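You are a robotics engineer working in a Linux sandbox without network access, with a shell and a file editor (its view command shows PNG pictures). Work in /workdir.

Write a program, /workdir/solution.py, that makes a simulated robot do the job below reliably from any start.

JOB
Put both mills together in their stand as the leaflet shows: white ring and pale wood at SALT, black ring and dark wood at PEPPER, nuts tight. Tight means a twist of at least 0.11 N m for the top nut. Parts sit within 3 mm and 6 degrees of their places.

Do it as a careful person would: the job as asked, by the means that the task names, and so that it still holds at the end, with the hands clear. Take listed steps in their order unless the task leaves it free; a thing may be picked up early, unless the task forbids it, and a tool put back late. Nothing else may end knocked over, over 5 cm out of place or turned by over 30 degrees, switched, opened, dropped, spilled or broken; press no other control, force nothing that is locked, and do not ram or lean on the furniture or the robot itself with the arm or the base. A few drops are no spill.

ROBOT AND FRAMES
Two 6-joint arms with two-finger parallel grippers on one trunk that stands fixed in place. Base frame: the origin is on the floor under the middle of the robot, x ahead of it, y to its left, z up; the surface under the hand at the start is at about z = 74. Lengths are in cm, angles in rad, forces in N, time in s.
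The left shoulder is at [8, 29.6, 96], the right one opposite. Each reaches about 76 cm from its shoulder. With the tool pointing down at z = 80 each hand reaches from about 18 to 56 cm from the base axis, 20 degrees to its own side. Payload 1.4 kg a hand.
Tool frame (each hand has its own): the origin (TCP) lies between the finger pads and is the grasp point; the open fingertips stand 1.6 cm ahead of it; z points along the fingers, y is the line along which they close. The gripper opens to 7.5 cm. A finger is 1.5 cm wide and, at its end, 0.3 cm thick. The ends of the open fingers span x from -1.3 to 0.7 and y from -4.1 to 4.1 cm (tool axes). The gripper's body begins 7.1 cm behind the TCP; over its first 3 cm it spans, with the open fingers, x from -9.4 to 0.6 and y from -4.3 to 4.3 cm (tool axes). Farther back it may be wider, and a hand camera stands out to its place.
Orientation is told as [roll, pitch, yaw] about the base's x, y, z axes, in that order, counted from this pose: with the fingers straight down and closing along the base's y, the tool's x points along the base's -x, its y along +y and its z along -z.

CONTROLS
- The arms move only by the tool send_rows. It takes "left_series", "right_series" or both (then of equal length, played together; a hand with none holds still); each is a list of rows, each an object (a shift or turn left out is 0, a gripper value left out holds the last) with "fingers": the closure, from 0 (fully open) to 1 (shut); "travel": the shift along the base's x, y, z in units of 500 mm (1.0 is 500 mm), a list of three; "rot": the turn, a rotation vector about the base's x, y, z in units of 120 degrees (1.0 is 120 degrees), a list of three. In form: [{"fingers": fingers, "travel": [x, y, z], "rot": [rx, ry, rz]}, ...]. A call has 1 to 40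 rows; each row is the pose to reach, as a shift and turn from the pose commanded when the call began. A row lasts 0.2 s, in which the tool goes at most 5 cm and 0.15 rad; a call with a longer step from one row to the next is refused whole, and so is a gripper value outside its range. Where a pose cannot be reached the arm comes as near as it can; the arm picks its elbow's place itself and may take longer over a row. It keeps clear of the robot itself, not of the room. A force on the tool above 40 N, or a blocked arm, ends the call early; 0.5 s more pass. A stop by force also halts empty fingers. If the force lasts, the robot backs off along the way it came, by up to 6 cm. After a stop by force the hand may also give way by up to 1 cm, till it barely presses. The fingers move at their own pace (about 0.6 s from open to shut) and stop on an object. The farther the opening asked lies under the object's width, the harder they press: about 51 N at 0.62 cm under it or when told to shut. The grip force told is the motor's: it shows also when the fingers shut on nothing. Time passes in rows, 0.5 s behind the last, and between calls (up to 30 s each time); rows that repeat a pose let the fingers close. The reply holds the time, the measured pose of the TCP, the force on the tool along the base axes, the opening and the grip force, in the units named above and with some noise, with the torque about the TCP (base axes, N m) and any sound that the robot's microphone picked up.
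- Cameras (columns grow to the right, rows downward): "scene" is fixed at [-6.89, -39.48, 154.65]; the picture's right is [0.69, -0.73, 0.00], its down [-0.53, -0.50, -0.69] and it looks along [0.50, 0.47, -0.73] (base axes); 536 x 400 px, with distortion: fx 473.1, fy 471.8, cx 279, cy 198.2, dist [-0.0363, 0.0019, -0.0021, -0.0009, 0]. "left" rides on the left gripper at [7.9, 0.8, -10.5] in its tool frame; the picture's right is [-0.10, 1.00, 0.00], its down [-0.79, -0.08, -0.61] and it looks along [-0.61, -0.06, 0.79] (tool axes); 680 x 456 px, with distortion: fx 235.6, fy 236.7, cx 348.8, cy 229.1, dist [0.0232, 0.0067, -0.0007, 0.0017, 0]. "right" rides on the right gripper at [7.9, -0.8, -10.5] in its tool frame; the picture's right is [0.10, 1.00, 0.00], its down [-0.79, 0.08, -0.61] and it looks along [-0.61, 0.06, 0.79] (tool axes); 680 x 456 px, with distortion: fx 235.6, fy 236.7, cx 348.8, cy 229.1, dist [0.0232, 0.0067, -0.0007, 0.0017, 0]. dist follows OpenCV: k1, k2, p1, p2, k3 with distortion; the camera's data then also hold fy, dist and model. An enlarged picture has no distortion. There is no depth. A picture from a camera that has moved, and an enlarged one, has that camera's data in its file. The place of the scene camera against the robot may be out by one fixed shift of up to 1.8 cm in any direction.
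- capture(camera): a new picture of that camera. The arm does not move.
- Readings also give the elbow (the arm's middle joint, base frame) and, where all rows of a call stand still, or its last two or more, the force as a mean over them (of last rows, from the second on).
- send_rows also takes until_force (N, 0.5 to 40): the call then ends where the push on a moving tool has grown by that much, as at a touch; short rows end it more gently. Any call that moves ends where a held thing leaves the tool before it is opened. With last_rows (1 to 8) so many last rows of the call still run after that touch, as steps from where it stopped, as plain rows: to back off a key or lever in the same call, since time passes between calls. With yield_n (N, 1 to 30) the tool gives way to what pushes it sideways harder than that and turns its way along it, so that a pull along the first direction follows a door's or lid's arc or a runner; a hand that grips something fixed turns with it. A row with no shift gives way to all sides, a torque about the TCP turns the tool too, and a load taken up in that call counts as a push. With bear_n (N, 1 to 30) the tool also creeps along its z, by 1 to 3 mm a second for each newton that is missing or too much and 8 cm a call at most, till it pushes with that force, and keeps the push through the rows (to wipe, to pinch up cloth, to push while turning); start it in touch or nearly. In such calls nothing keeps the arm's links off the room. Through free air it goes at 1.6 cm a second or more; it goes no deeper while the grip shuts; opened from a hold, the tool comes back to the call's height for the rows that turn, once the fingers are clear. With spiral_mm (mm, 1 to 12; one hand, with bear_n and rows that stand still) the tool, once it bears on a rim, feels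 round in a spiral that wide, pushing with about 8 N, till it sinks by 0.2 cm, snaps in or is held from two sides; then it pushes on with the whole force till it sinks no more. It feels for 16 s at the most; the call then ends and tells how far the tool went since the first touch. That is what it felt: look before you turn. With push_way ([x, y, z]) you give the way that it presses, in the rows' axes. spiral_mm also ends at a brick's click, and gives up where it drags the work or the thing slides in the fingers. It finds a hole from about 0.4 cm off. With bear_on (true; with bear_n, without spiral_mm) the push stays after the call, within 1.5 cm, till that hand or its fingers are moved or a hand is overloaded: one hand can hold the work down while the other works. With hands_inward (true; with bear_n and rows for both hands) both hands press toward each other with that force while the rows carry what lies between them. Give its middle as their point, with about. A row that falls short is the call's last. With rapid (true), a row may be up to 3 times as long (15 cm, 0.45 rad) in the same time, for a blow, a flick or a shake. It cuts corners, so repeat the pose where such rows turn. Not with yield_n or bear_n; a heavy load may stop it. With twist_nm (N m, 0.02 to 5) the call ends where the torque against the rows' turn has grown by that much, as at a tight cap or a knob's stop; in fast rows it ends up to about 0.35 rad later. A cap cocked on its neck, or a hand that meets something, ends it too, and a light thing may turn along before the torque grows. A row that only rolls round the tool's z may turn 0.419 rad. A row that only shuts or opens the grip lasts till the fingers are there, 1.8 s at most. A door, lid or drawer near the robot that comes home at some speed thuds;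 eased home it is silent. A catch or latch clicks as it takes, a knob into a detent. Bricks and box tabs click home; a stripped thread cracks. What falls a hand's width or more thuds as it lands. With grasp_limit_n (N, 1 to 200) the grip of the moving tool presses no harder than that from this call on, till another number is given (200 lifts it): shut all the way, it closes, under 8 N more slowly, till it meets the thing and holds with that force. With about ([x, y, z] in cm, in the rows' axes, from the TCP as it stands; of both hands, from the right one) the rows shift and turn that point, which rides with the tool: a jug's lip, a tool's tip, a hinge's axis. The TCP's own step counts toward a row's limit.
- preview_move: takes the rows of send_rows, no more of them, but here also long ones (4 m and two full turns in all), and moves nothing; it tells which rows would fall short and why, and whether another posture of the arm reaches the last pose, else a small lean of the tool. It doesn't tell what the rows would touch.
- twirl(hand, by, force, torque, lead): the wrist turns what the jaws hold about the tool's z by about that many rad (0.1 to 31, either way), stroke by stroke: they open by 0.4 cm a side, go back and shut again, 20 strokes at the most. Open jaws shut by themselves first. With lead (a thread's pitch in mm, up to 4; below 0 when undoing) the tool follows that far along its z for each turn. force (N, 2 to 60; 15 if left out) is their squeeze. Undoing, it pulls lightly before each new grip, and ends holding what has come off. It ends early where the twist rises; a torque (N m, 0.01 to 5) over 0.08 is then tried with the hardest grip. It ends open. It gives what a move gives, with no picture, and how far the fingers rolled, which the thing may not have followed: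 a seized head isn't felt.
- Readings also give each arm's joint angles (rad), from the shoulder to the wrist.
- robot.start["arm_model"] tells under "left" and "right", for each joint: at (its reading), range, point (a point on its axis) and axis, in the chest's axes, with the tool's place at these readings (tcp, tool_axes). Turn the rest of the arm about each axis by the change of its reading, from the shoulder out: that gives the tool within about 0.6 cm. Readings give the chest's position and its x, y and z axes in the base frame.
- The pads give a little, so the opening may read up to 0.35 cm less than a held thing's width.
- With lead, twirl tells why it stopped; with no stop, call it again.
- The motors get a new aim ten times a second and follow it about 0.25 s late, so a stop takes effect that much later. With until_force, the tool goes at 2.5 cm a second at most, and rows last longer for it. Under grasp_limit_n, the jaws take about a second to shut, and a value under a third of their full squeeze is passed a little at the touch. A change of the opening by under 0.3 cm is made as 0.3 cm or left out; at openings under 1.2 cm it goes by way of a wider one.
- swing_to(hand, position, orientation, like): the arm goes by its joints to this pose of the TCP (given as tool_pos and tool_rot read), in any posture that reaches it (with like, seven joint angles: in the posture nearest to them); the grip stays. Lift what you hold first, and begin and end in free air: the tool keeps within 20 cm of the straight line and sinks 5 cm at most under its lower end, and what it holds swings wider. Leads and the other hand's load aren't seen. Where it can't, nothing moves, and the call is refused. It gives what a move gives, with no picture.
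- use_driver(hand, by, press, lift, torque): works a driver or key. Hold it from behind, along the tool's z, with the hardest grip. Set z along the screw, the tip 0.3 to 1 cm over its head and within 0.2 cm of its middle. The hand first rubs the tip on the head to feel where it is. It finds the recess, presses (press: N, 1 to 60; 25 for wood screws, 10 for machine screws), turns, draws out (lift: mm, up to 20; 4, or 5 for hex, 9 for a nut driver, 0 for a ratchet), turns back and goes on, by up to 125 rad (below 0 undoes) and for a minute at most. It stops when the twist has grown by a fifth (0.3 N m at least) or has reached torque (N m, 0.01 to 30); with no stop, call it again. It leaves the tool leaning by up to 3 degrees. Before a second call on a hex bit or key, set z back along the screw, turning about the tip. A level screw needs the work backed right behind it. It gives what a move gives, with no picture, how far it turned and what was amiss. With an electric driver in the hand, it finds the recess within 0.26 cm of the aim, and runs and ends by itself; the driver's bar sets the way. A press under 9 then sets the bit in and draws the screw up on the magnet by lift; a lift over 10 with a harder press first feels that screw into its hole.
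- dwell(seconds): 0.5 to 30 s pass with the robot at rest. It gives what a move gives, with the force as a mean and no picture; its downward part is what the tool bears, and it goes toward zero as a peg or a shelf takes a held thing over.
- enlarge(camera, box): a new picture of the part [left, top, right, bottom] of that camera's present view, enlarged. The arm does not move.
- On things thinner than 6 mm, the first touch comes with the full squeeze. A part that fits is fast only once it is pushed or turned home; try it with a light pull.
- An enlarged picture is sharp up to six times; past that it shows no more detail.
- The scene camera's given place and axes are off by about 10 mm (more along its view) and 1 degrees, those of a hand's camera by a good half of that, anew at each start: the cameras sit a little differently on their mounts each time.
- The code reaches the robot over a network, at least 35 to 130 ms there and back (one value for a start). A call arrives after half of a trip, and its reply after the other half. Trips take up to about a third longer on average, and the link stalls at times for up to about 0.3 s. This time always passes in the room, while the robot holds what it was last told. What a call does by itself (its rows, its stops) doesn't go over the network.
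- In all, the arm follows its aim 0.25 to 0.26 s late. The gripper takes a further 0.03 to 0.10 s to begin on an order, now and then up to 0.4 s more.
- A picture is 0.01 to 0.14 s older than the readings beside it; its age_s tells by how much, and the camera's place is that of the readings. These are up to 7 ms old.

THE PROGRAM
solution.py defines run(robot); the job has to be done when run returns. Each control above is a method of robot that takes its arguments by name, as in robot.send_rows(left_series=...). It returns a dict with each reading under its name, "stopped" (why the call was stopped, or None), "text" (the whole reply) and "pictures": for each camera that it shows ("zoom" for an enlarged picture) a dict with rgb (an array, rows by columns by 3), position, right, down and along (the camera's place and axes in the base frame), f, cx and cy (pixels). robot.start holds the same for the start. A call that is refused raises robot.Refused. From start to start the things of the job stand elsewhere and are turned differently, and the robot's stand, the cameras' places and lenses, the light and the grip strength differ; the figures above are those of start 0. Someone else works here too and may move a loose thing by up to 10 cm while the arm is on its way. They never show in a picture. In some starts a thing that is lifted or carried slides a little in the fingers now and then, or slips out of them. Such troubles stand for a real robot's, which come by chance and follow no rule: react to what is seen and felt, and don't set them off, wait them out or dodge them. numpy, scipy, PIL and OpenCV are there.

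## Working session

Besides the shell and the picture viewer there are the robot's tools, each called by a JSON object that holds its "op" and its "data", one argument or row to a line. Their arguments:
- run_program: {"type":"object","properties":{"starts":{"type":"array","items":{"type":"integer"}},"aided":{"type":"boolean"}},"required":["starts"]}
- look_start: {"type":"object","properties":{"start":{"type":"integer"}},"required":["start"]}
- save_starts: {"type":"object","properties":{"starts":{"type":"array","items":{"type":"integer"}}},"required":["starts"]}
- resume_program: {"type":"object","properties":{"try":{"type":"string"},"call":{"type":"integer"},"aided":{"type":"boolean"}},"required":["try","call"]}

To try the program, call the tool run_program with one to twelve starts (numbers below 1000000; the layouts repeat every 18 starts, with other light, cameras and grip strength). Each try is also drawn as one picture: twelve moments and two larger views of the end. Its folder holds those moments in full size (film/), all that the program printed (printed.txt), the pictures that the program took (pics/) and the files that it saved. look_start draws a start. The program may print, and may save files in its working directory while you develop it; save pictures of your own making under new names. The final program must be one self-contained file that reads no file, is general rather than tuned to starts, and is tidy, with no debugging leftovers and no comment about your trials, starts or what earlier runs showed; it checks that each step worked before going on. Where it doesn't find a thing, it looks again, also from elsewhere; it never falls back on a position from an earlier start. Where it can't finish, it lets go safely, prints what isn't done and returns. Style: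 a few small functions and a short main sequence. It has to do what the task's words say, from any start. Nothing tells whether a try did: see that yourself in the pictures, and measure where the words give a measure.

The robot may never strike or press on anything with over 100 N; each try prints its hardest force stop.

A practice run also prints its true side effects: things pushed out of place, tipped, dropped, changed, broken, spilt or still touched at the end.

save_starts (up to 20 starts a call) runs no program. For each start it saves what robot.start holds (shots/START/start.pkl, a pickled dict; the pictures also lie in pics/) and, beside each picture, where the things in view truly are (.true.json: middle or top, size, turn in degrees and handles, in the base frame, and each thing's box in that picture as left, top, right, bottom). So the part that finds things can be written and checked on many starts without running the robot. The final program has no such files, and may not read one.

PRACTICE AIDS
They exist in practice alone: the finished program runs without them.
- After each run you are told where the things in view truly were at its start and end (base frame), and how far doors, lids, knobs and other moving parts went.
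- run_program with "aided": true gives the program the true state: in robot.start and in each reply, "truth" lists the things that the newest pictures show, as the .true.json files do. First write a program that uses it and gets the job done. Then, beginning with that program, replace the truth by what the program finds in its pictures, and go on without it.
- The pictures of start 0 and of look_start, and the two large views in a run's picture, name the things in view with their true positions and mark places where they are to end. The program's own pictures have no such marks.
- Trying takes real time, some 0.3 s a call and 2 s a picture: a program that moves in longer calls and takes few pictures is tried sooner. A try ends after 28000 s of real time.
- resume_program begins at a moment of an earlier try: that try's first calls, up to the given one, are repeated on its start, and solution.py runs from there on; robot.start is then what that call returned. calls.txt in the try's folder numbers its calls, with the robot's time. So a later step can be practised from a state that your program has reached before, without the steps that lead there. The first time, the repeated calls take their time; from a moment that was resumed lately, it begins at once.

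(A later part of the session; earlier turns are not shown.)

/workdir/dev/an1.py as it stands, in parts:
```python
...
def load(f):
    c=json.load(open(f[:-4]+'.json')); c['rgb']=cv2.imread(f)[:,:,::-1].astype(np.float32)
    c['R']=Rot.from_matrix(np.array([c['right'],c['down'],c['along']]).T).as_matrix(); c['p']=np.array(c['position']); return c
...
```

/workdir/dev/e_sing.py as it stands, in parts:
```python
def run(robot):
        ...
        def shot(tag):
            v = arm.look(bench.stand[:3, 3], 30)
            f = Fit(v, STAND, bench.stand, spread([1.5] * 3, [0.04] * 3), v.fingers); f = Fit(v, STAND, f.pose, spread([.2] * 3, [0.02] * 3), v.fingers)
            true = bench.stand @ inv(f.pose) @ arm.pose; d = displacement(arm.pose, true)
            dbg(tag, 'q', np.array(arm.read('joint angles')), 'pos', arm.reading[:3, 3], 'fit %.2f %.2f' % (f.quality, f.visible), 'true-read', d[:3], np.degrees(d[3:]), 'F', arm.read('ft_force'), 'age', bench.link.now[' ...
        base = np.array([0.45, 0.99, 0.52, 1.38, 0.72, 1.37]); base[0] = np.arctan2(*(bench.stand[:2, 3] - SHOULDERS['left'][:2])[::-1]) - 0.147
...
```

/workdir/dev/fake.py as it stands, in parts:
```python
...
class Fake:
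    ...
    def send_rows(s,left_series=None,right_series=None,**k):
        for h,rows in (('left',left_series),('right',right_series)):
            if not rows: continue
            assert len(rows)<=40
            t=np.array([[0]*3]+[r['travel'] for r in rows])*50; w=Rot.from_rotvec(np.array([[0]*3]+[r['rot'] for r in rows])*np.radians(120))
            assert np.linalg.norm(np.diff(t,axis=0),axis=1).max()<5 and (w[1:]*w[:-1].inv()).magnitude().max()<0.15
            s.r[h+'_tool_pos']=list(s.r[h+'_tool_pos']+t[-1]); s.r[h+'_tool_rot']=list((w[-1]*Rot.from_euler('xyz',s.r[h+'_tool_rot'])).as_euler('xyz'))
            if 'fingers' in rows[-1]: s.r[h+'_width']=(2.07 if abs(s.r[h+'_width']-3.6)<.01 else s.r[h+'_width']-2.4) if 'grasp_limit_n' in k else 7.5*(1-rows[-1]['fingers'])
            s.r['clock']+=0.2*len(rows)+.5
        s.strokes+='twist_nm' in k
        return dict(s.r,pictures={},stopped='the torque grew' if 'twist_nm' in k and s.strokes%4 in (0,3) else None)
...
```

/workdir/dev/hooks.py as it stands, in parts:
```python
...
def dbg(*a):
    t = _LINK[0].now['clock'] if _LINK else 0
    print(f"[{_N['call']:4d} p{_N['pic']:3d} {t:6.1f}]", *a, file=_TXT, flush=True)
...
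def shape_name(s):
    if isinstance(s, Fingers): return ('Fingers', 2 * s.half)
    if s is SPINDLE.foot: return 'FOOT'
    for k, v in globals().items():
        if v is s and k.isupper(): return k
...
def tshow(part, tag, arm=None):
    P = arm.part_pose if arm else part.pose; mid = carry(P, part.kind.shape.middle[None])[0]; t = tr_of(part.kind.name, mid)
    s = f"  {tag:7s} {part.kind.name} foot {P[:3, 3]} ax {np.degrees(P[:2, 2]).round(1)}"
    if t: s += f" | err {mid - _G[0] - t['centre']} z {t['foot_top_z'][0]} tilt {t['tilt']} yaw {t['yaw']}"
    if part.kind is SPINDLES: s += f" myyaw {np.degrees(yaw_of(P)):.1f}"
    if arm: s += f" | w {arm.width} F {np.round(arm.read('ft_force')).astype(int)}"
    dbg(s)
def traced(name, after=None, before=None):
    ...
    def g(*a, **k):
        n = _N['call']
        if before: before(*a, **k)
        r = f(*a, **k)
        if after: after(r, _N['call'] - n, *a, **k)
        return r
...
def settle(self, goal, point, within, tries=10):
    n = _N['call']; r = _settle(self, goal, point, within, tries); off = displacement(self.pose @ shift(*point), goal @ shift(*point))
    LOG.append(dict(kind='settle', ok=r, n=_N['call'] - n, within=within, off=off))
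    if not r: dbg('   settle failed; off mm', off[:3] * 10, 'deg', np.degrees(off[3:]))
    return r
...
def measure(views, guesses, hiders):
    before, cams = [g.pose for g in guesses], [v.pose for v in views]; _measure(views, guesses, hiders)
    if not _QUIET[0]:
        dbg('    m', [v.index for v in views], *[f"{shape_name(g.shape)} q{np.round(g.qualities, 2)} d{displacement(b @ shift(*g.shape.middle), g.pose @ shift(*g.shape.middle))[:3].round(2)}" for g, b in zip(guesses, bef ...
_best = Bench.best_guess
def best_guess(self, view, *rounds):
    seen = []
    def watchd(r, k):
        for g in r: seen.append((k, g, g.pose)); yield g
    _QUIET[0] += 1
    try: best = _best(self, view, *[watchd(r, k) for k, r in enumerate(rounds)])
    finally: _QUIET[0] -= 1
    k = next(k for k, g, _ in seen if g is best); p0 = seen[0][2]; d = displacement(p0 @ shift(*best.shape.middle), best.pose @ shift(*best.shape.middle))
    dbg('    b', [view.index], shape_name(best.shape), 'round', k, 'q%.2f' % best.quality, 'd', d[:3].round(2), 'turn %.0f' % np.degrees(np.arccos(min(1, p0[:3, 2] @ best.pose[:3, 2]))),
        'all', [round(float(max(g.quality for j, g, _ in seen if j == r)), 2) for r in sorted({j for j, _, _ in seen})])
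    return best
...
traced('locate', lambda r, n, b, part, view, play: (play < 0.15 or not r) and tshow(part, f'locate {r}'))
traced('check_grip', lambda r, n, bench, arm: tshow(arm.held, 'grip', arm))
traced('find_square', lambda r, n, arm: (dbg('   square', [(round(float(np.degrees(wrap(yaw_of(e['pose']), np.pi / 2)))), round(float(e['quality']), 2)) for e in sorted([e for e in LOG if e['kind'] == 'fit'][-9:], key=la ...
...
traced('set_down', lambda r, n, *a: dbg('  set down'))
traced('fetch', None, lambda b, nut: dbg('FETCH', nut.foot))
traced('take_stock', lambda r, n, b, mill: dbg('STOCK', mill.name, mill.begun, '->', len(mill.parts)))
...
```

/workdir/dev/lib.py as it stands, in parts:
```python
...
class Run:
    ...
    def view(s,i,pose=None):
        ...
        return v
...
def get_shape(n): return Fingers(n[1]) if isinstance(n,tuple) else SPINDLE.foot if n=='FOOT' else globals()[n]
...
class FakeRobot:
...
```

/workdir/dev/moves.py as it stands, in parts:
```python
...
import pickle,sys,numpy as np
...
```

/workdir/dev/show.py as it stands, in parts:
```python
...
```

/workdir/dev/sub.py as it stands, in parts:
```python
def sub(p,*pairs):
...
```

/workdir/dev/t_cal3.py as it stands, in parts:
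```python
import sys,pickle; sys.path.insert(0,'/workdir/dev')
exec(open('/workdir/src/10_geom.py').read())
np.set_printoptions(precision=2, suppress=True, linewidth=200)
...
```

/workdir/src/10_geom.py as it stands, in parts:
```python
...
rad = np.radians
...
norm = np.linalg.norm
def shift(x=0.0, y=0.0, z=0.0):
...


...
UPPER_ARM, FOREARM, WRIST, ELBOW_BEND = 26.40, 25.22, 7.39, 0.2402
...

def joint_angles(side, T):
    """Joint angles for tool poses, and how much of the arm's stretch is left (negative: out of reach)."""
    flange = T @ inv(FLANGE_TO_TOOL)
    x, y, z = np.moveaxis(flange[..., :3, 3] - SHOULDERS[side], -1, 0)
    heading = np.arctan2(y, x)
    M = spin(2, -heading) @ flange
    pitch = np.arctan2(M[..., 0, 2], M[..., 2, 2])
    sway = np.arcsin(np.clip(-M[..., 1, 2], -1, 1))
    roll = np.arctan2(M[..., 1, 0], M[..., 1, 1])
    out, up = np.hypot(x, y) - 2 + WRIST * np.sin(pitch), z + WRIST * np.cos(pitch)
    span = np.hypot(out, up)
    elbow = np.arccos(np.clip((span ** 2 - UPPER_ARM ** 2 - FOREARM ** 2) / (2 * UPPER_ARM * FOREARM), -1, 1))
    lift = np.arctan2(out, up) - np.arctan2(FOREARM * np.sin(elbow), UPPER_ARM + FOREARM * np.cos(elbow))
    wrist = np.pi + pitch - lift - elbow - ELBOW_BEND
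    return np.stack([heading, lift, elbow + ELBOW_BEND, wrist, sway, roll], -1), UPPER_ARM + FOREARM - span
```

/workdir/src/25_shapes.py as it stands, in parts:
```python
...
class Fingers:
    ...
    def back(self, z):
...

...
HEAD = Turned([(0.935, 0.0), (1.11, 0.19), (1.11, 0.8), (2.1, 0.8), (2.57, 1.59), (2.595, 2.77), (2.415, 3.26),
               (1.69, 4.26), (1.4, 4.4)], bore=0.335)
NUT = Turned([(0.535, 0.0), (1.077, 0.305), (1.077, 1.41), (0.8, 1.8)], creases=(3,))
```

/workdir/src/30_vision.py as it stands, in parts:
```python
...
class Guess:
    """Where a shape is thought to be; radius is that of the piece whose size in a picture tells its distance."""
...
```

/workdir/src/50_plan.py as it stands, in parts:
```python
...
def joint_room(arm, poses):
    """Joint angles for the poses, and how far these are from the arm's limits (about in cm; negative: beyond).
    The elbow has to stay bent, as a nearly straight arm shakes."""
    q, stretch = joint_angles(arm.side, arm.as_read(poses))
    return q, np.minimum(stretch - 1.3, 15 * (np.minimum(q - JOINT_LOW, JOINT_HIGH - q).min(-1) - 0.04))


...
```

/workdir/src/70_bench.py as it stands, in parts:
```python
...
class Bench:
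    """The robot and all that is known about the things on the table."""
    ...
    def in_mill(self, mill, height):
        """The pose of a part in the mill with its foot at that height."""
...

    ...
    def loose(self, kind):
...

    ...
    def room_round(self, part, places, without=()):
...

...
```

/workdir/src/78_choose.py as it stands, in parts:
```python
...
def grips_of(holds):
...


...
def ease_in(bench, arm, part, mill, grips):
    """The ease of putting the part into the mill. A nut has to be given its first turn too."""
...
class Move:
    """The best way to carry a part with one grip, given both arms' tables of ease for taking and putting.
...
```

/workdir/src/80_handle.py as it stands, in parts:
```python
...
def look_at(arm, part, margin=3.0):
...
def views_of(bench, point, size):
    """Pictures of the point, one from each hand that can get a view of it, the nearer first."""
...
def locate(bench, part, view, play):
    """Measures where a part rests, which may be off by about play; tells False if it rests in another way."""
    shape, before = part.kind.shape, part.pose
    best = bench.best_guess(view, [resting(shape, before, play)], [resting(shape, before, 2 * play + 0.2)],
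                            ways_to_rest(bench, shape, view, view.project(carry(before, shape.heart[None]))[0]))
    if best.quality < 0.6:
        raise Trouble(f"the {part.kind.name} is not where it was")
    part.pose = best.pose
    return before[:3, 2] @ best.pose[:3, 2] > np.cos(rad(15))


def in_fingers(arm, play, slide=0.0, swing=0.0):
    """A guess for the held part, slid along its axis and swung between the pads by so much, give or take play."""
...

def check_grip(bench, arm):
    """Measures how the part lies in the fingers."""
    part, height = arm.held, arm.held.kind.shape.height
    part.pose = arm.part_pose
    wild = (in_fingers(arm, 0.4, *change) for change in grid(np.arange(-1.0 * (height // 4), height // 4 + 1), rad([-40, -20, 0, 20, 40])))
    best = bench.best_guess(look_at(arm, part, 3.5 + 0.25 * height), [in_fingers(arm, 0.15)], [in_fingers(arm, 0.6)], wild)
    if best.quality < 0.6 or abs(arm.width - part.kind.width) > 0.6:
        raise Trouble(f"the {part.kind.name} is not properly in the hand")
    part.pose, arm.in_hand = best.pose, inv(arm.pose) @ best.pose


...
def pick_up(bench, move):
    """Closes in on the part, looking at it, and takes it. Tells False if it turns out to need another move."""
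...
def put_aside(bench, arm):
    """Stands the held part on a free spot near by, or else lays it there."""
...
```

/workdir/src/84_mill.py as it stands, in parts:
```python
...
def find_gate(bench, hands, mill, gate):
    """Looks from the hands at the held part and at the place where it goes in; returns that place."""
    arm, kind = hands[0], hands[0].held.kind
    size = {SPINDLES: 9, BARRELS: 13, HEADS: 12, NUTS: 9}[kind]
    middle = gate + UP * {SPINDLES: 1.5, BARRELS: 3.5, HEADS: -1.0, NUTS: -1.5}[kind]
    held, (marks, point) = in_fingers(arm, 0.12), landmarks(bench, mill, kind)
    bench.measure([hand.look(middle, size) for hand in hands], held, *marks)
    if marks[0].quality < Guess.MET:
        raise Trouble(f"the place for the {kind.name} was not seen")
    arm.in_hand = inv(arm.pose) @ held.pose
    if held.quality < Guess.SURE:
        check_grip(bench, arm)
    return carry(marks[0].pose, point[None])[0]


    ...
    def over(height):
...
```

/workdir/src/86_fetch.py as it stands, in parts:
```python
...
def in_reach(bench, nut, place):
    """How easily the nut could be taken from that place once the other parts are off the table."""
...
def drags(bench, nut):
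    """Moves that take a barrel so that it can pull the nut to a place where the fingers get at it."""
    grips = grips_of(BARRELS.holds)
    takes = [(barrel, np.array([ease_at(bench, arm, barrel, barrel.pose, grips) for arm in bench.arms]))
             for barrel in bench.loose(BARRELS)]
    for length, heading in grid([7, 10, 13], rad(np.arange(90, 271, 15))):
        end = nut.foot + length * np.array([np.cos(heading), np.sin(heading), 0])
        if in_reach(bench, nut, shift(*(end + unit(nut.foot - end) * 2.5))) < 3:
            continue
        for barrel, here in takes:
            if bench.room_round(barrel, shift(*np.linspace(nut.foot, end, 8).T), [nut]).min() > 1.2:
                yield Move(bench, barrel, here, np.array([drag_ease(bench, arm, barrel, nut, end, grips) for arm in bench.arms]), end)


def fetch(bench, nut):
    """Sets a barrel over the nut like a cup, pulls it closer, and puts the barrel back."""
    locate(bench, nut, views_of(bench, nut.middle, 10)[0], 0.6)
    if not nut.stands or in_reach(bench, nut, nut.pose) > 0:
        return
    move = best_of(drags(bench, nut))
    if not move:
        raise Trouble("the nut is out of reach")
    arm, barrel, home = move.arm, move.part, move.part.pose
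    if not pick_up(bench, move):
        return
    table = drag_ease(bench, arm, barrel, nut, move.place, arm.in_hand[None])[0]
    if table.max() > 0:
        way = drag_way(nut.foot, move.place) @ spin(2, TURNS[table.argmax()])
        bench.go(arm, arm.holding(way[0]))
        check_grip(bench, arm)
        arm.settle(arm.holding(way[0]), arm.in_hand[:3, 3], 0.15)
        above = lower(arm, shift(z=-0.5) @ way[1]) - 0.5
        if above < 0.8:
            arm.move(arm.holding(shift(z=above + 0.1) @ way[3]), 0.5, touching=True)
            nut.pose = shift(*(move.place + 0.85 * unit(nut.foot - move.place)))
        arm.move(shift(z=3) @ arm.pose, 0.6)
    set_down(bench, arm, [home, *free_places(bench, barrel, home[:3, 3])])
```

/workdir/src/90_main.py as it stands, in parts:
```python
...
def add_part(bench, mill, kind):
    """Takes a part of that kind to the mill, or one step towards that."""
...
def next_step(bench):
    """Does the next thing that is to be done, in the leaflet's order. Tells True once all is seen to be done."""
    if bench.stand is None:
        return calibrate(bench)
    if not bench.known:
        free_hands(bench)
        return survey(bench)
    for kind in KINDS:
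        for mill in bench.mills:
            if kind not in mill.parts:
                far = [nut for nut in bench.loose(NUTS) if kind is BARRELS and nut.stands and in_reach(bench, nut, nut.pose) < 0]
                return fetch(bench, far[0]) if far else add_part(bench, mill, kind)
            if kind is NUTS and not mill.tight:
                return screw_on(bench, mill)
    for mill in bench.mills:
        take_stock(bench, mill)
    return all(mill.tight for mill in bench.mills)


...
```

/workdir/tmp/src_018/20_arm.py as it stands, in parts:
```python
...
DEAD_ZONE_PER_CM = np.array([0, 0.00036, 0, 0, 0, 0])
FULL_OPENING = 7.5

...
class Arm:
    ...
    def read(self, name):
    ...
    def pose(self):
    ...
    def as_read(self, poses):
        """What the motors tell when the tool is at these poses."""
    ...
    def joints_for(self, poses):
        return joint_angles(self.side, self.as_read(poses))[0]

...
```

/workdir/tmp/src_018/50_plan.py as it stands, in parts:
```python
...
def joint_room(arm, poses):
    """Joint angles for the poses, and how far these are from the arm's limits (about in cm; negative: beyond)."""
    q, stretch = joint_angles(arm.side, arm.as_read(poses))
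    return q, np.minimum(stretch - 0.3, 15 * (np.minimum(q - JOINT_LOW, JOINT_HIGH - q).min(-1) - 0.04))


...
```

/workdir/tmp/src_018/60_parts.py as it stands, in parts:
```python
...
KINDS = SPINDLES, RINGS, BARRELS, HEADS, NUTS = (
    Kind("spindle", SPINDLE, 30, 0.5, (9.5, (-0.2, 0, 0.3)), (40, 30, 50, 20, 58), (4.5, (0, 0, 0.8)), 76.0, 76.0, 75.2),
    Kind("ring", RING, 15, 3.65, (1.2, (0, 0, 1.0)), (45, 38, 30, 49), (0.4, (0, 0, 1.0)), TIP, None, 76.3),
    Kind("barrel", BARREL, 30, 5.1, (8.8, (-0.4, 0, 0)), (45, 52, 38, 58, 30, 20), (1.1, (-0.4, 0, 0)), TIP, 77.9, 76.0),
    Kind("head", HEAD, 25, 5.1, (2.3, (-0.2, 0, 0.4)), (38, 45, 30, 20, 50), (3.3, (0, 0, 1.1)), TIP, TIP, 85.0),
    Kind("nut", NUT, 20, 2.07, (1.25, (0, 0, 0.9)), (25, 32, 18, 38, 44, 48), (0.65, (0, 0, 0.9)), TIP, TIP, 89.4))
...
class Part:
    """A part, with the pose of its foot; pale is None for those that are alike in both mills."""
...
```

```bash
cd /workdir && grep -n -B26 -A8 "TROUBLE" runs/020_start11/log.txt | cut -c1-210; echo; grep -B8 -A14 "round 2" runs/020_start2/log.txt | cut -c1-210; echo; grep -B9 -A4 "put_in False" runs/020_start16/log.txt | cut -c1-210
```

```text
186-[ 424 p134  596.7]   grip    head foot [55.42  7.49 92.03] ax [-0.4 -0.2] | err [-0.01 -0.07 -0.07] z 92.1 tilt 0 yaw 30.0 | w 5.1 F [-3  2 -1]
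187-[ 428 p136  598.5]     m [134, 135] HEAD q[0.91 0.94] d[ 0.02 -0.02 -0.01] SPINDLE q[0.93 0.95] d[0.06 0.06 0.04] BARREL q[0.96 0.95] d[ 0.02 -0.09  0.01]
188-[ 428 p136  598.5]    gate [55.31  7.39 90.44] from socket [ 0.05 -0.05]
189-[ 430 p136  601.0]   in      head foot [55.1   7.51 89.65] ax [ 0.9 -0.3] | err [ 0.02 -0.05 -0.05] z 89.6 tilt 1 yaw 30.0 | w 5.1 F [-2  2  0]
190-[ 433 p136  605.1]    lower 3 above -0.06 off [0.02 0.03]
191-[ 438 p138  608.6]     m [136, 137] HEAD q[0.74 0.9 ] d[0.   0.02 0.09]
192-[ 438 p138  608.6]   sits True head foot [55.31  7.39 85.  ] ax [0. 0.] | err [-0.01 -0.07  0.  ] z 85.0 tilt 0 yaw 30.0
193-[ 438 p138  608.6]   put_in True
194-[ 438 p138  608.6] PICK nut left [71.34 37.3  73.98] angle 48.0 score 5.1 to None
195-[ 442 p139  622.1]     b [138] NUT round 0 q0.88 d [-0.06 -0.81 -0.02] turn 0 all [0.88, 0.88]
196-[ 444 p140  624.3]     b [139] NUT round 0 q0.84 d [ 0.01  0.18 -0.07] turn 0 all [0.84, 0.84]
197-[ 446 p141  625.4]     b [140] NUT round 0 q0.82 d [ 0.07 -0.04 -0.01] turn 0 all [0.82, 0.83]
198-[ 448 p142  626.7]     b [141] NUT round 0 q0.77 d [ 0.02  0.09 -0.05] turn 0 all [0.77, 0.77, 0.77]
199-[ 448 p142  626.7]   locate True nut foot [71.38 36.72 73.84] ax [-0.1 -0.2] | err [-0.24  0.26 -0.16] z 74.0 tilt 0 yaw 171.0
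200-[ 454 p143  635.1]     b [142] NUT round 1 q0.79 d [ 0.42 -0.05 -0.  ] turn 15 all [0.73, 0.79]
201-[ 454 p143  635.1]   grip    nut foot [71.57 36.68 76.68] ax [14.3  0.3] | err [ 0.17  0.23 -0.04] z 76.7 tilt 0 yaw 171.0 | w 2.11 F [-1  0 -1]
202-[ 454 p143  635.1] PUT nut salt [57.36 18.85 76.  ]
203-[ 456 p143  645.6]    watch True right [54.72  4.53 96.  ]
204-[ 457 p144  645.6]     b [143] NUT round 1 q0.93 d [0.33 0.05 0.05] turn 11 all [0.81, 0.93]
205-[ 457 p144  645.6]   grip    nut foot [57.7  19.02 92.66] ax [-10.5   1.4] | err [ 0.62 -0.01  0.05] z 92.3 tilt 14 yaw 160.0 | w 2.11 F [ 2 -1 -1]
206-[ 461 p146  647.7]     m [144, 145] NUT q[0.9  0.78] d[-0.35  0.05  0.01] HEAD q[0.85 0.94] d[ 0.15  0.01 -0.04]
207-[ 461 p146  647.7]    gate [57.54 18.91 90.36] from socket [0.18 0.06]
208-[ 463 p146  650.0]   in      nut foot [57.57 18.86 89.98] ax [ 0.1 -0.1] | err [ 0.26  0.11 -0.22] z 90.1 tilt 2 yaw 159.0 | w 2.11 F [-1  0  0]
209-[ 465 p146  659.8]    stroke False 11 Tz 0.07 w 2.11 F [-7 -2 -1] left -0.0 [(90.0, 84.0, 1)]
210-[ 469 p147  663.5]     m [146] NUT q[0.86] d[0.47 0.06 0.76]
211-[ 469 p147  663.5]   sits False nut foot [58.03 18.96 90.66] ax [-1.1 -0. ] | err [0.59 0.11 0.66] z 90.0 tilt 0 yaw 84.0
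212:[ 469 p147  663.5] TROUBLE the nut does not sit right @ ['add_part', 'put_in']
213-[ 507 p171  704.5]     m [150, 151, 162, 148] STAND q[0.97 0.99 0.79 0.96] d[-0.05 -0.07 -0.  ]
214-[ 509 p171  710.9]    watch True left [45.38 20.47 92.1 ]
215-[ 512 p172  722.1]    watch True right [47.65 12.74 92.33]
216-[ 513 p173  722.1]     m [171, 172] NUT q[0.79 0.99] d[ 0.   -0.07  0.48]
217-[ 513 p173  722.1]   sits True nut foot [57.36 18.77 89.88] ax [0.  0.1] | err [-0.06 -0.08 -0.12] z 90.0 tilt 0 yaw 84.0
218-[ 513 p173  722.1] STOCK salt 5 -> 5
219-[ 515 p173  735.1]    watch True left [43.35  9.32 91.97]
220-[ 518 p174  749.0]    watch True right [44.64 14.07 91.73]

[ 537 p155  831.7] STOPPED send_rows stopped in row 3 (left hand): the torque grew by the amount asked; the commanded pose is now the measured one
[ 537 p155  831.7]    stroke True 19 Tz -0.05 w 2.01 F [1 1 0] left 125.0 [(89.4, -114.0, 1)]
[ 540 p155  835.2] PICK nut left [71.   37.53 73.98] angle 48.0 score 5.0 to None
[ 543 p156  842.5]     b [155] NUT round 0 q0.88 d [ 0.43 -0.2   0.  ] turn 0 all [0.88, 0.88]
[ 545 p157  844.5]     b [156] NUT round 0 q0.84 d [-0.04  0.27 -0.01] turn 0 all [0.84, 0.84]
[ 547 p158  845.6]     b [157] NUT round 0 q0.84 d [-0.03 -0.03  0.01] turn 0 all [0.84, 0.84]
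[ 549 p159  847.0]     b [158] NUT round 0 q0.69 d [-0.    0.03 -0.02] turn 0 all [0.69, 0.69, 0.7]
[ 549 p159  847.0]   locate True nut foot [71.36 37.61 73.96] ax [-0.2 -0. ] | err [ 0.14  0.04 -0.04] z 74.0 tilt 0 yaw 27.0
[ 555 p160  855.8]     b [159] NUT round 2 q0.85 d [ 0.2  -0.05  0.11] turn 14 all [0.73, 0.67, 0.85]
[ 555 p160  855.8]   grip    nut foot [71.37 37.56 76.72] ax [13.9  0.1] | err [ 0.37 -0.01  0.19] z 76.5 tilt 1 yaw 28.0 | w 2.1 F [ 7  2 -3]
[ 555 p160  855.8] PUT nut pepper [45.21  5.17 76.  ]
[ 557 p160  866.4]    watch True right [38.42 -6.59 97.75]
[ 558 p161  866.4]     b [160] NUT round 0 q0.96 d [ 0.    0.03 -0.  ] turn 1 all [0.96, 0.95]
[ 558 p161  866.4]   grip    nut foot [45.16  5.38 92.25] ax [-0.4  0.2] | err [ 0.23 -0.19 -0.15] z 92.1 tilt 13 yaw -14.0 | w 2.1 F [0 0 0]
[ 561 p163  867.3]     m [161, 162] NUT q[0.92 0.55] d[-0.12  0.11 -0.02] HEAD q[0.93 0.91] d[ 0.01 -0.09 -0.09]
[ 561 p163  867.3]    gate [45.33  5.06 90.31] from socket [ 0.12 -0.12]
[ 571 p165  875.3]     m [163, 164] NUT q[0.85 0.47] d[ 0.08 -0.03  0.  ] HEAD q[0.92 0.97] d[-0.03 -0.01 -0.01]
[ 571 p165  875.3]    gate [45.3   5.13 90.39] from socket [ 0.08 -0.04]
[ 575 p165  879.7]   in      nut foot [45.28  5.2  89.98] ax [ 0.7 -0.2] | err [ 0.17 -0.08 -0.22] z 90.1 tilt 6 yaw -4.0 | w 2.07 F [-1  0  0]
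[ 577 p165  886.5]    stroke False 9 Tz 0.03 w 2.07 F [-7 -1  0] left 0.0 [(90.0, -65.0, 0)]
[ 581 p166  889.9]     m [165] NUT q[0.8] d[-0.17  0.1  -0.05]
[ 581 p166  889.9]   sits True nut foot [45.12  5.23 89.89] ax [0.2 0.2] | err [ 0.   -0.04 -0.11] z 90.0 tilt 0 yaw -65.0
[ 581 p166  889.9]   put_in True

[ 140 p 67  212.2]     b [66] SPINDLE round 0 q0.89 d [-0.05  0.   -0.  ] turn 0 all [0.89, 0.89]
[ 142 p 68  213.4]     b [67] SPINDLE round 0 q0.87 d [0.03 0.04 0.01] turn 0 all [0.87, 0.87]
[ 144 p 69  214.8]     b [68] SPINDLE round 0 q0.90 d [-0.04 -0.06  0.03] turn 0 all [0.9, 0.9]
[ 144 p 69  214.8]   locate True spindle foot [ 43.97 -45.81  74.06] ax [-0.2  0.3] | err [-0.37 -0.3   0.06] z 74.0 tilt 0 yaw 49.0 myyaw 0.4
[ 148 p 70  219.3]     b [69] SPINDLE round 0 q0.86 d [0.01 0.06 0.  ] turn 0 all [0.86, 0.86]
[ 148 p 70  219.3]   grip    spindle foot [ 43.58 -45.58  76.38] ax [-0.1  0.1] | err [-0.33 -0.31  0.08] z 76.2 tilt 1 yaw 49.0 myyaw -0.1 | w 0.49 F [ 1 -1 -4]
[ 148 p 70  219.3] PUT spindle pepper [58.83 -4.08 76.  ]
[ 149 p 71  219.3]    square [(-41, 0.72), (-41, 0.71), (18, 0.36), (6, 0.34), (7, 0.32)]
[ 149 p 71  219.3]   square  spindle foot [ 43.58 -45.58  76.38] ax [-0.1  0.1] | err [-0.33 -0.31  0.08] z 76.2 tilt 1 yaw 49.0 myyaw -41.4 | w 0.49 F [ 1 -1 -4]
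[ 149 p 71  219.3]   put_in False
[ 153 p 71  225.7]    lower 3 above 0.36 off [ 0.69 -0.35]
[ 156 p 71  229.3]   set down
[ 156 p 71  229.3] PICK spindle right [ 42. -48.  74.] angle 40.0 score 5.6 to None
[ 159 p 72  232.5]     b [71] SPINDLE round 0 q0.90 d [ 0.56 -0.1   0.01] turn 0 all [0.9, 0.9]
```

```bash
cd /workdir && python3 dev/show.py 3 0.7 020/11:141,142,143,146 020/2:159,160 && python3 dev/moves.py $(ls runs | grep -E "^0(17|18|20)") | awk '{print $1,$3,$5,$6,$7,$(NF-2),$NF}' | head -50
```

```text
017_start0 73 226.3 grinding ring 0 5.2
017_start0 178 888.7 top nut 0 22.7
017_start14 94 391.4 top nut 0 5.7
017_start5 84 316.6 mill barrel 0 5.3
017_start9 90 372.1 top nut 0 5.9
018_start10 74 244.6 grinding ring 0 6.9
018_start10 75 256.2 grinding ring 0 1.5
018_start11 83 267.4 grinding ring 0 8.0
018_start11 84 278.0 grinding ring 0 1.7
018_start11 124 429.6 top nut 0 6.1
018_start12 85 294.3 mill spindle 0 27.6
018_start12 116 381.7 mill spindle 0 2.1
018_start12 171 580.5 mill spindle 0 15.5
018_start15 129 576.4 mill head 0 21.1
018_start15 166 684.1 top nut 0 6.5
018_start16 95 356.9 mill barrel 92 10.1
018_start17 114 441.5 mill head 22 5.2
018_start22 87 302.1 grinding ring 0 5.6
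018_start22 146 551.3 mill head 0 23.1
018_start3 69 221.6 mill spindle 0 2.1
018_start3 93 340.7 mill barrel 0 5.5
018_start3 192 961.7 top nut 0 10.6
018_start31 96 377.4 top nut 0 9.0
018_start31 111 482.1 mill barrel 92 27.3
018_start6 170 895.6 top nut 170 12.8
018_start7 70 243.3 mill spindle 0 3.6
018_start7 144 547.3 mill head 0 19.6
020_start11 98 412.7 top nut 0 8.4
020_start13 97 407.1 mill barrel 0 4.7
020_start13 97 407.1 top nut 0 9.0
020_start13 112 501.2 mill barrel 92 13.7
020_start16 71 232.5 mill spindle 0 2.9
020_start16 97 374.8 mill barrel 0 8.1
020_start22 118 501.7 mill head 0 30.8
020_start4 106 403.4 mill barrel 0 6.7
020_start4 150 595.3 mill head 0 30.9
020_start9 98 398.2 top nut 0 8.8
020_start9 123 542.7 mill head 0 10.9
```

View /workdir/tmp/a.png

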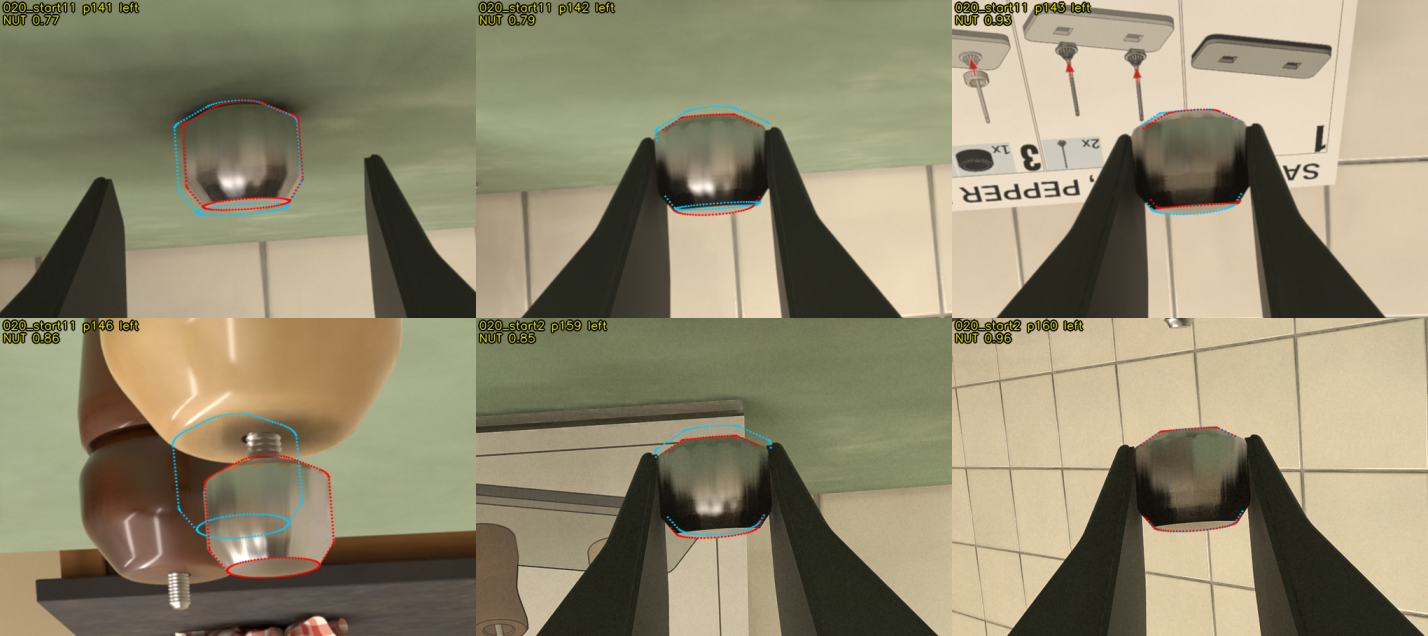

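```bash
cd /workdir && cat > dev/calls.py <<'EOF'
"""python3 dev/calls.py RUN first last side : readings of calls"""
import pickle,sys,numpy as np
np.set_printoptions(precision=3,suppress=True,linewidth=200)
L=pickle.load(open(f"/workdir/runs/{sys.argv[1].replace('/','_start')}/log.pkl",'rb')); s=sys.argv[4]
for e in L:
    if e['kind']=='call' and int(sys.argv[2])<=e['n']<=int(sys.argv[3]):
        n=e['now']; print(e['n'],e['control'][:4],''.join(x[0] for x in e['side']),n.get('clock'),*[np.array(n[f'{s}_{k}']) for k in ('tool_pos','joint angles','ft_force','width') if f'{s}_{k}' in n],n['stopped'] or '')
EOF
python3 dev/calls.py 020/11 460 470 left; python3 - <<'EOF'
import pickle,numpy as np
L=pickle.load(open('/workdir/runs/020_start11/log.pkl','rb')); S=[e for e in L if e['kind']=='state'][-1]['state']; print([a['errors'][6:16].round(3) for a in S['arms']])
d=pickle.load(open('/workdir/shots/11/start.pkl','rb')); print([j['range'] for j in d['arm_model']['left']['joints']] if 'joints' in d['arm_model']['left'] else d['arm_model']['left'])
EOF
cat runs/020_start11/pics/147_*.json | head -c 900
```

```text
460 enla  None 
461 enla  None 
462 send l 648.9 [57.12 18.55 94.04] [0.243 0.386 0.    1.778 0.038 1.665 0.086] [-3.2  1.6 -1.3] 2.11 
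463 send l 650.0 [57.15 18.55 93.13] [0.243 0.405 0.    1.777 0.038 1.663 0.084] [-0.7 -0.4  0.4] 2.11 
464 send r 656.4 [57.07 18.61 92.98] [0.243 0.407 0.    1.777 0.04  1.663 0.084] [-0.6  0.3  0.9] 2.11 
465 send l 659.8 [58.31 19.59 92.66] [ 0.003  0.88   0.     0.913  1.07   0.684 -1.311] [-7.2 -1.8 -1.2] 2.11 
466 send l 660.7 [58.44 19.56 92.68] [ 0.003  0.899  0.     0.874  1.096  0.684 -1.311] [-4.9 -2.6 -3.6] 2.11 
467 send l 661.9 [58.47 19.54 92.71] [ 0.005  0.899  0.     0.873  1.096  0.684 -1.311] [ 0.5 -0.1 -1.4] 4.51 
468 send l 663.5 [58.86 23.96 96.76] [-0.084  0.991  0.     0.539  1.401  0.66  -1.449] [-8.2 -3.2 -2.4] 4.51 
469 enla  None 
470 send l 669.0 [ 28.01  52.45 101.48] [-0.806  0.087  0.     1.585  1.199  1.539 -0.045] [2.6 1.2 0.9] 4.51 
[array([ 0.001,  0.021, -0.006,  0.066,  0.034,  0.032, -0.004, -0.001,
       -0.004, -0.015]), array([-0.001,  0.01 ,  0.004,  0.008,  0.004, -0.027, -0.006, -0.002,
       -0.004, -0.017])]
{'at': [0.2974, 0.25726, 0.0, 1.60343, 1.27322, 1.57446, 0.29845], 'range': [[-2.58309, 3.01942], [-1.53589, 2.05949], [0.0, 0.0], [0.03491, 3.05433], [-1.53589, 1.53589], [0.03491, 3.10669], [-2.05949, 2.05949]], 'point': [[6.0, 30.0, -4.09], [7.91, 29.41, 0.0], [7.91, 29.41, 0.0], [14.33, 27.44, 25.53], [38.42, 20.06, 24.27], [42.25, 18.89, 16.9], [38.5, 20.05, 13.34]], 'axis': [[0.0, 0.0, -1.0], [0.2931, 0.9561, 0.0], [0.0, 0.0, 0.0], [0.2931, 0.9561, 0.0], [0.2931, 0.9561, 0.0], [0.9561, -0.2931, 0.0075], [-0.0083, -0.0013, 1.0]], 'slides': [False, False, False, False, False, False, False], 'tcp': [34.21, 20.06, 0.21], 'tool_axes': [[-1.0, -0.001, -0.0083], [-0.001, 1.0, 0.0013], [0.0083, 0.0013, -1.0]]}cat: 'runs/020_start11/pics/147_*.json': No such file or directory
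```

```bash
cd /workdir && rm -rf tmp/src_020 && cp -r src tmp/src_020 && python3 - <<'EOF'
exec(open('dev/sub.py').read())
sub('10_geom.py',
("def joint_angles(side, T):","def joint_angles(side, T, least_bend=0.0):"),
("""    elbow = np.arccos(np.clip((span ** 2 - UPPER_ARM ** 2 - FOREARM ** 2) / (2 * UPPER_ARM * FOREARM), -1, 1))""",
 """    elbow = np.arccos(np.clip((span ** 2 - UPPER_ARM ** 2 - FOREARM ** 2) / (2 * UPPER_ARM * FOREARM), -1, np.cos(least_bend)))"""))
sub('20_arm.py',
("""        return joint_angles(self.side, self.as_read(poses))[0]""","""        return joint_angles(self.side, self.as_read(poses), LEAST_BEND)[0]"""),
("FULL_OPENING = 7.5","LEAST_BEND = 0.41  # a straighter arm shakes\nFULL_OPENING = 7.5"))
sub('50_plan.py',
('''(about in cm; negative: beyond).
    The elbow has to stay bent, as a nearly straight arm shakes."""''','''(about in cm; negative: beyond)."""'''))
sub('70_bench.py',
('''    def best_guess(self, view, *rounds):
        """The guess that fits the view best. Each round's are wilder than the last one's and have to fit clearly
        better; beyond the second round they are only tried while none is good."""
        best, score = None, -1.0
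        for rank, guesses in enumerate(rounds):
            for guess in guesses if rank < 2 or best.quality < Guess.GOOD else ():
                self.measure([view], guess)
                if guess.quality - 0.03 * rank ** 2 > score:
                    best, score = guess, guess.quality - 0.03 * rank ** 2
        return best''','''    def best_guess(self, views, *rounds):
        """The guess that fits the views best. Each round's are wilder than the last one's and have to fit clearly
        better; beyond the second round they are only tried while none is good."""
        best, score = None, -1.0
        for rank, guesses in enumerate(rounds):
            for guess in guesses if rank < 2 or min(best.qualities) < Guess.GOOD else ():
                self.measure(views, guess)
                if np.mean(guess.qualities) - 0.03 * rank ** 2 > score:
                    best, score = guess, np.mean(guess.qualities) - 0.03 * rank ** 2
        return best'''))
sub('80_handle.py',
("best = bench.best_guess(view, [resting","best = bench.best_guess([view], [resting"),
('''def check_grip(bench, arm):
    """Measures how the part lies in the fingers."""''','''def check_grip(bench, arm, *watchers):
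    """Measures how the part lies in the fingers. Seen from one side only, a small part's swing is in doubt."""'''),
("    best = bench.best_guess(look_at(arm, part, 3.5 + 0.25 * height), [in_fingers(arm, 0.15)], [in_fingers(arm, 0.6)], wild)",
 "    views = [look_at(hand, part, 3.5 + 0.25 * height) for hand in (arm, *watchers)]\n    best = bench.best_guess(views, [in_fingers(arm, 0.15)], [in_fingers(arm, 0.6)], wild)"),
("    if best.quality < 0.6 or abs(arm.width","    if best.qualities[0] < 0.6 or abs(arm.width"))
sub('84_mill.py',
("""    if held.quality < Guess.SURE:
        check_grip(bench, arm)""","""    if min(held.qualities) < 0.6:
        check_grip(bench, *hands)"""),
("""            check_grip(bench, arm)
        arm.settle(over(0.7)""","""            check_grip(bench, *hands)
        arm.settle(over(0.7)"""),
("""    check_grip(bench, arm)
    if kind.entry != kind.gate:""","""    check_grip(bench, *hands[:2 if kind is NUTS else 1])
    if kind.entry != kind.gate:"""))
sub('86_fetch.py',
("""            if bench.room_round(barrel, shift(*np.linspace(nut.foot, end, 8).T), [nut]).min() > 1.2:""",
 """            room = bench.room_round(barrel, shift(*np.linspace(nut.foot, end, 8).T), [nut])
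            if room[0] > -0.5 and room.min() > min(room[0] - 0.1, 1.2) and room[-1] > 1.2:"""),
('''def fetch(bench, nut):
    """Sets a barrel over the nut like a cup, pulls it closer, and puts the barrel back."""
    locate(bench, nut, views_of(bench, nut.middle, 10)[0], 0.6)
    if not nut.stands or in_reach(bench, nut, nut.pose) > 0:
        return
''','''def take_off(bench, mill):
    """Takes the topmost part off the mill and puts it aside."""
    part = mill.parts[KINDS[len(mill.parts) - 1]]
    ways = np.array([ease_in(bench, arm, part, mill, grips_of(part.kind.mill_holds)) for arm in bench.arms])
    part.pose = bench.in_mill(mill, part.kind.seat)
    move = Move(bench, part, ways, ways, None)
    if move and pick_up(bench, move):
        mill.parts.popitem()
        put_aside(bench, move.arm)


def fetch(bench, nut):
    """Sets a barrel over the nut like a cup, pulls it closer, and puts the barrel back."""
    locate(bench, nut, views_of(bench, nut.middle, 10)[0], 0.6)
    if not nut.stands or in_reach(bench, nut, nut.pose) > 0:
        return
    if not bench.loose(BARRELS):
        return take_off(bench, min(bench.mills, key=lambda mill: len(mill.parts)))
'''))
sub('90_main.py',
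("""    for kind in KINDS:
        for mill in bench.mills:
            if kind not in mill.parts:
                far = [nut for nut in bench.loose(NUTS) if kind is BARRELS and nut.stands and in_reach(bench, nut, nut.pose) < 0]
                return fetch(bench, far[0]) if far else add_part(bench, mill, kind)
""","""    far = [nut for nut in bench.loose(NUTS) if nut.stands and in_reach(bench, nut, nut.pose) < 0]
    for kind in KINDS:
        for mill in bench.mills:
            if kind not in mill.parts:
                return fetch(bench, far[0]) if far and kind not in (SPINDLES, RINGS) else add_part(bench, mill, kind)
"""))
sub('/workdir/dev/hooks.py',
("def best_guess(self, view, *rounds):","def best_guess(self, views, *rounds):"),
("best = _best(self, view, *","best = _best(self, views, *"),
("dbg('    b', [view.index], shape_name(best.shape), 'round', k, 'q%.2f' % best.quality,","dbg('    b', [v.index for v in views], shape_name(best.shape), 'round', k, 'q', np.round(best.qualities, 2),"),
("max(g.quality for j, g, _ in seen if j == r)","max(np.mean(g.qualities) for j, g, _ in seen if j == r)"),
("lambda r, n, bench, arm: tshow(arm.held, 'grip', arm)","lambda r, n, bench, arm, *w: tshow(arm.held, 'grip', arm)"),
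("traced('fetch',","traced('take_off', None, lambda b, mill: dbg('TAKE_OFF', mill.name))\ntraced('fetch',"))
EOF
grep -h " m \[" runs/020_*/log.txt | grep -E "m \[[0-9]+, [0-9]+\] \w+ q\[[^]]*\] d\[[^]]*\] \w" | awk '{print}' | python3 -c "
import sys,re,numpy as np,collections
D=collections.defaultdict(list)
for l in sys.stdin:
    m=re.search(r'\] (\w+) q\[([^]]*)\]',l[l.index(' m ['):]); D[m[1]].append([float(x) for x in m[2].split()])
for k,v in D.items():
    v=np.array(v); print(k,len(v),np.sort(v[:,0])[:6],np.sort(v[:,1])[:8])
"
```

```text
SPINDLE 29 [0.7  0.72 0.74 0.75 0.75 0.75] [0.7  0.74 0.75 0.75 0.77 0.77 0.79 0.79]
BARREL 22 [0.81 0.87 0.9  0.9  0.9  0.91] [0.87 0.9  0.9  0.91 0.92 0.92 0.93 0.93]
HEAD 23 [0.86 0.9  0.9  0.9  0.91 0.91] [0.89 0.9  0.91 0.92 0.93 0.93 0.94 0.95]
NUT 24 [0.78 0.85 0.87 0.88 0.88 0.89] [0.37 0.46 0.47 0.48 0.55 0.65 0.7  0.7 ]
```

```bash
cd /workdir && grep -E " m \[[0-9]+, [0-9]+\] NUT q\[[0-9. ]+ 0\.[3456][0-9]? ?\] d.* HEAD" -A2 runs/020_*/log.txt | cut -c1-190; cat > dev/t_two.py <<'EOF'
exec(open('/workdir/dev/lib.py').read())
import re
for d in sorted(glob.glob('/workdir/runs/020_*')):
    r=None
    for l in open(d+'/log.txt'):
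        m=re.search(r' m \[(\d+), (\d+)\] NUT q\[([^]]*)\] d.* HEAD',l)
        if not m: continue
        r=r or Run(d); i,j=int(m[1]),int(m[2]); V=[r.view(i),r.view(j)]
        e=[e for e in r.fits if e['index']==i and e['shape']=='NUT'][0]
        b=Bench(FakeRobot(0)); b.parts=[Part([k for k in KINDS if k.shape is get_shape(n)][0],None,p) for n,p in e['hiders'] if not isinstance(n,tuple)]
        arm=SimpleNamespace(pose=V[0].tool,hold=NUTS.mill_holds[0],held=Part(NUTS,None,e['T']),part_pose=e['T'])
        wild=(in_fingers(arm,0.4,0,s) for s in rad([-40,-20,0,20,40]))
        g=b.best_guess(V,[in_fingers(arm,0.15)],[in_fingers(arm,0.6)],wild)
        t=min([t for t in V[0].truth if 'nut' in t['name']],key=lambda t:norm(g.middle-t['centre']))
        print(d[-7:],i,m[3],'->',np.round(g.qualities,2),'tilt %.0f'%np.degrees(np.arccos(g.pose[2,2])),'true',t['tilt'])
EOF
python3 dev/t_two.py
```

```text
runs/020_start1/log.txt:[ 546 p163  834.1]     m [161, 162] NUT q[0.89 0.48] d[ 0.03  0.   -0.01] HEAD q[0.77 0.9 ] d[-0.01  0.03  0.14]
runs/020_start1/log.txt-[ 546 p163  834.1]    gate [56.17  6.43 90.54] from socket [-0.02  0.07]
runs/020_start1/log.txt-[ 550 p163  838.1]   in      nut foot [56.15  6.46 90.12] ax [ 0.5 -0.3] | err [-0.03  0.25 -0.08] z 90.1 tilt 5 yaw -159.0 | w 2.13 F [-5 -3  0]
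--
runs/020_start12/log.txt:[ 399 p135  570.8]     m [133, 134] NUT q[0.92 0.65] d[-0.02 -0.02  0.01] HEAD q[0.94 0.96] d[0.12 0.06 0.05]
runs/020_start12/log.txt-[ 399 p135  570.8]    gate [39.83 -2.73 90.45] from socket [ 0.03 -0.11]
runs/020_start12/log.txt-[ 402 p135  574.7]   in      nut foot [39.74 -2.8  90.11] ax [0.6 0.6] | err [-0.02 -0.12 -0.09] z 90.2 tilt 1 yaw -142.0 | w 2.04 F [-1  0  0]
--
runs/020_start2/log.txt:[ 561 p163  867.3]     m [161, 162] NUT q[0.92 0.55] d[-0.12  0.11 -0.02] HEAD q[0.93 0.91] d[ 0.01 -0.09 -0.09]
runs/020_start2/log.txt-[ 561 p163  867.3]    gate [45.33  5.06 90.31] from socket [ 0.12 -0.12]
runs/020_start2/log.txt:[ 571 p165  875.3]     m [163, 164] NUT q[0.85 0.47] d[ 0.08 -0.03  0.  ] HEAD q[0.92 0.97] d[-0.03 -0.01 -0.01]
runs/020_start2/log.txt-[ 571 p165  875.3]    gate [45.3   5.13 90.39] from socket [ 0.08 -0.04]
runs/020_start2/log.txt-[ 575 p165  879.7]   in      nut foot [45.28  5.2  89.98] ax [ 0.7 -0.2] | err [ 0.17 -0.08 -0.22] z 90.1 tilt 6 yaw -4.0 | w 2.07 F [-1  0  0]
--
runs/020_start22/log.txt:[ 608 p175  976.5]     m [173, 174] NUT q[0.89 0.46] d[ 0.02  0.01 -0.  ] HEAD q[0.91 0.95] d[-0.09  0.01 -0.07]
runs/020_start22/log.txt-[ 608 p175  976.5]    gate [57.67  0.12 90.33] from socket [-0.06  0.07]
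runs/020_start22/log.txt:[ 617 p177  983.5]     m [175, 176] NUT q[0.89 0.37] d[0.01 0.01 0.  ] HEAD q[0.92 0.96] d[-0.08  0.02  0.01]
runs/020_start22/log.txt-[ 617 p177  983.5]    gate [57.68  0.12 90.41] from socket [-0.04  0.07]
runs/020_start22/log.txt-[ 627 p177  991.9]    settle failed; off mm [0.54 0.19 1.45] deg [ 0.02 -0.32 -0.26]
_start1 134 0.96 0.77 -> [0.96 0.79] tilt 0 true 0
_start1 161 0.89 0.48 -> [0.89 0.43] tilt 1 true 13
start11 144 0.9  0.78 -> [0.9  0.78] tilt 3 true 4
start11 200 0.88 0.78 -> [0.89 0.78] tilt 0 true 1
start12 133 0.92 0.65 -> [0.92 0.65] tilt 1 true 0
start12 160 0.92 0.7  -> [0.92 0.69] tilt 1 true 0
start13 148 0.94 0.76 -> [0.94 0.76] tilt 1 true 1
start13 174 0.89 0.75 -> [0.89 0.75] tilt 1 true 0
start16 171 0.98 0.85 -> [0.98 0.85] tilt 1 true 0
start16 199 0.87 0.72 -> [0.87 0.72] tilt 0 true 1
start17 138 0.92 0.86 -> [0.92 0.86] tilt 1 true 1
start17 165 0.91 0.76 -> [0.91 0.76] tilt 1 true 0
_start2 134 0.93 0.72 -> [0.94 0.74] tilt 0 true 0
_start2 161 0.92 0.55 -> [0.85 0.5 ] tilt 2 true 13
_start2 163 0.85 0.47 -> [0.71 0.72] tilt 15 true 13
start22 144 0.93 0.8  -> [0.93 0.81] tilt 1 true 0
start22 173 0.89 0.46 -> [0.89 0.44] tilt 1 true 13
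start22 175 0.89 0.37 -> [0.89 0.38] tilt 0 true 13
_start4 176 0.96 0.8  -> [0.96 0.8 ] tilt 0 true 0
_start4 205 0.88 0.78 -> [0.88 0.78] tilt 0 true 1
_start6 135 0.96 0.7  -> [0.96 0.78] tilt 1 true 0
_start6 163 0.78 0.72 -> [0.85 0.77] tilt 2 true 0
_start9 149 0.96 0.74 -> [0.96 0.74] tilt 1 true 1
_start9 176 0.97 0.74 -> [0.97 0.74] tilt 1 true 1
```

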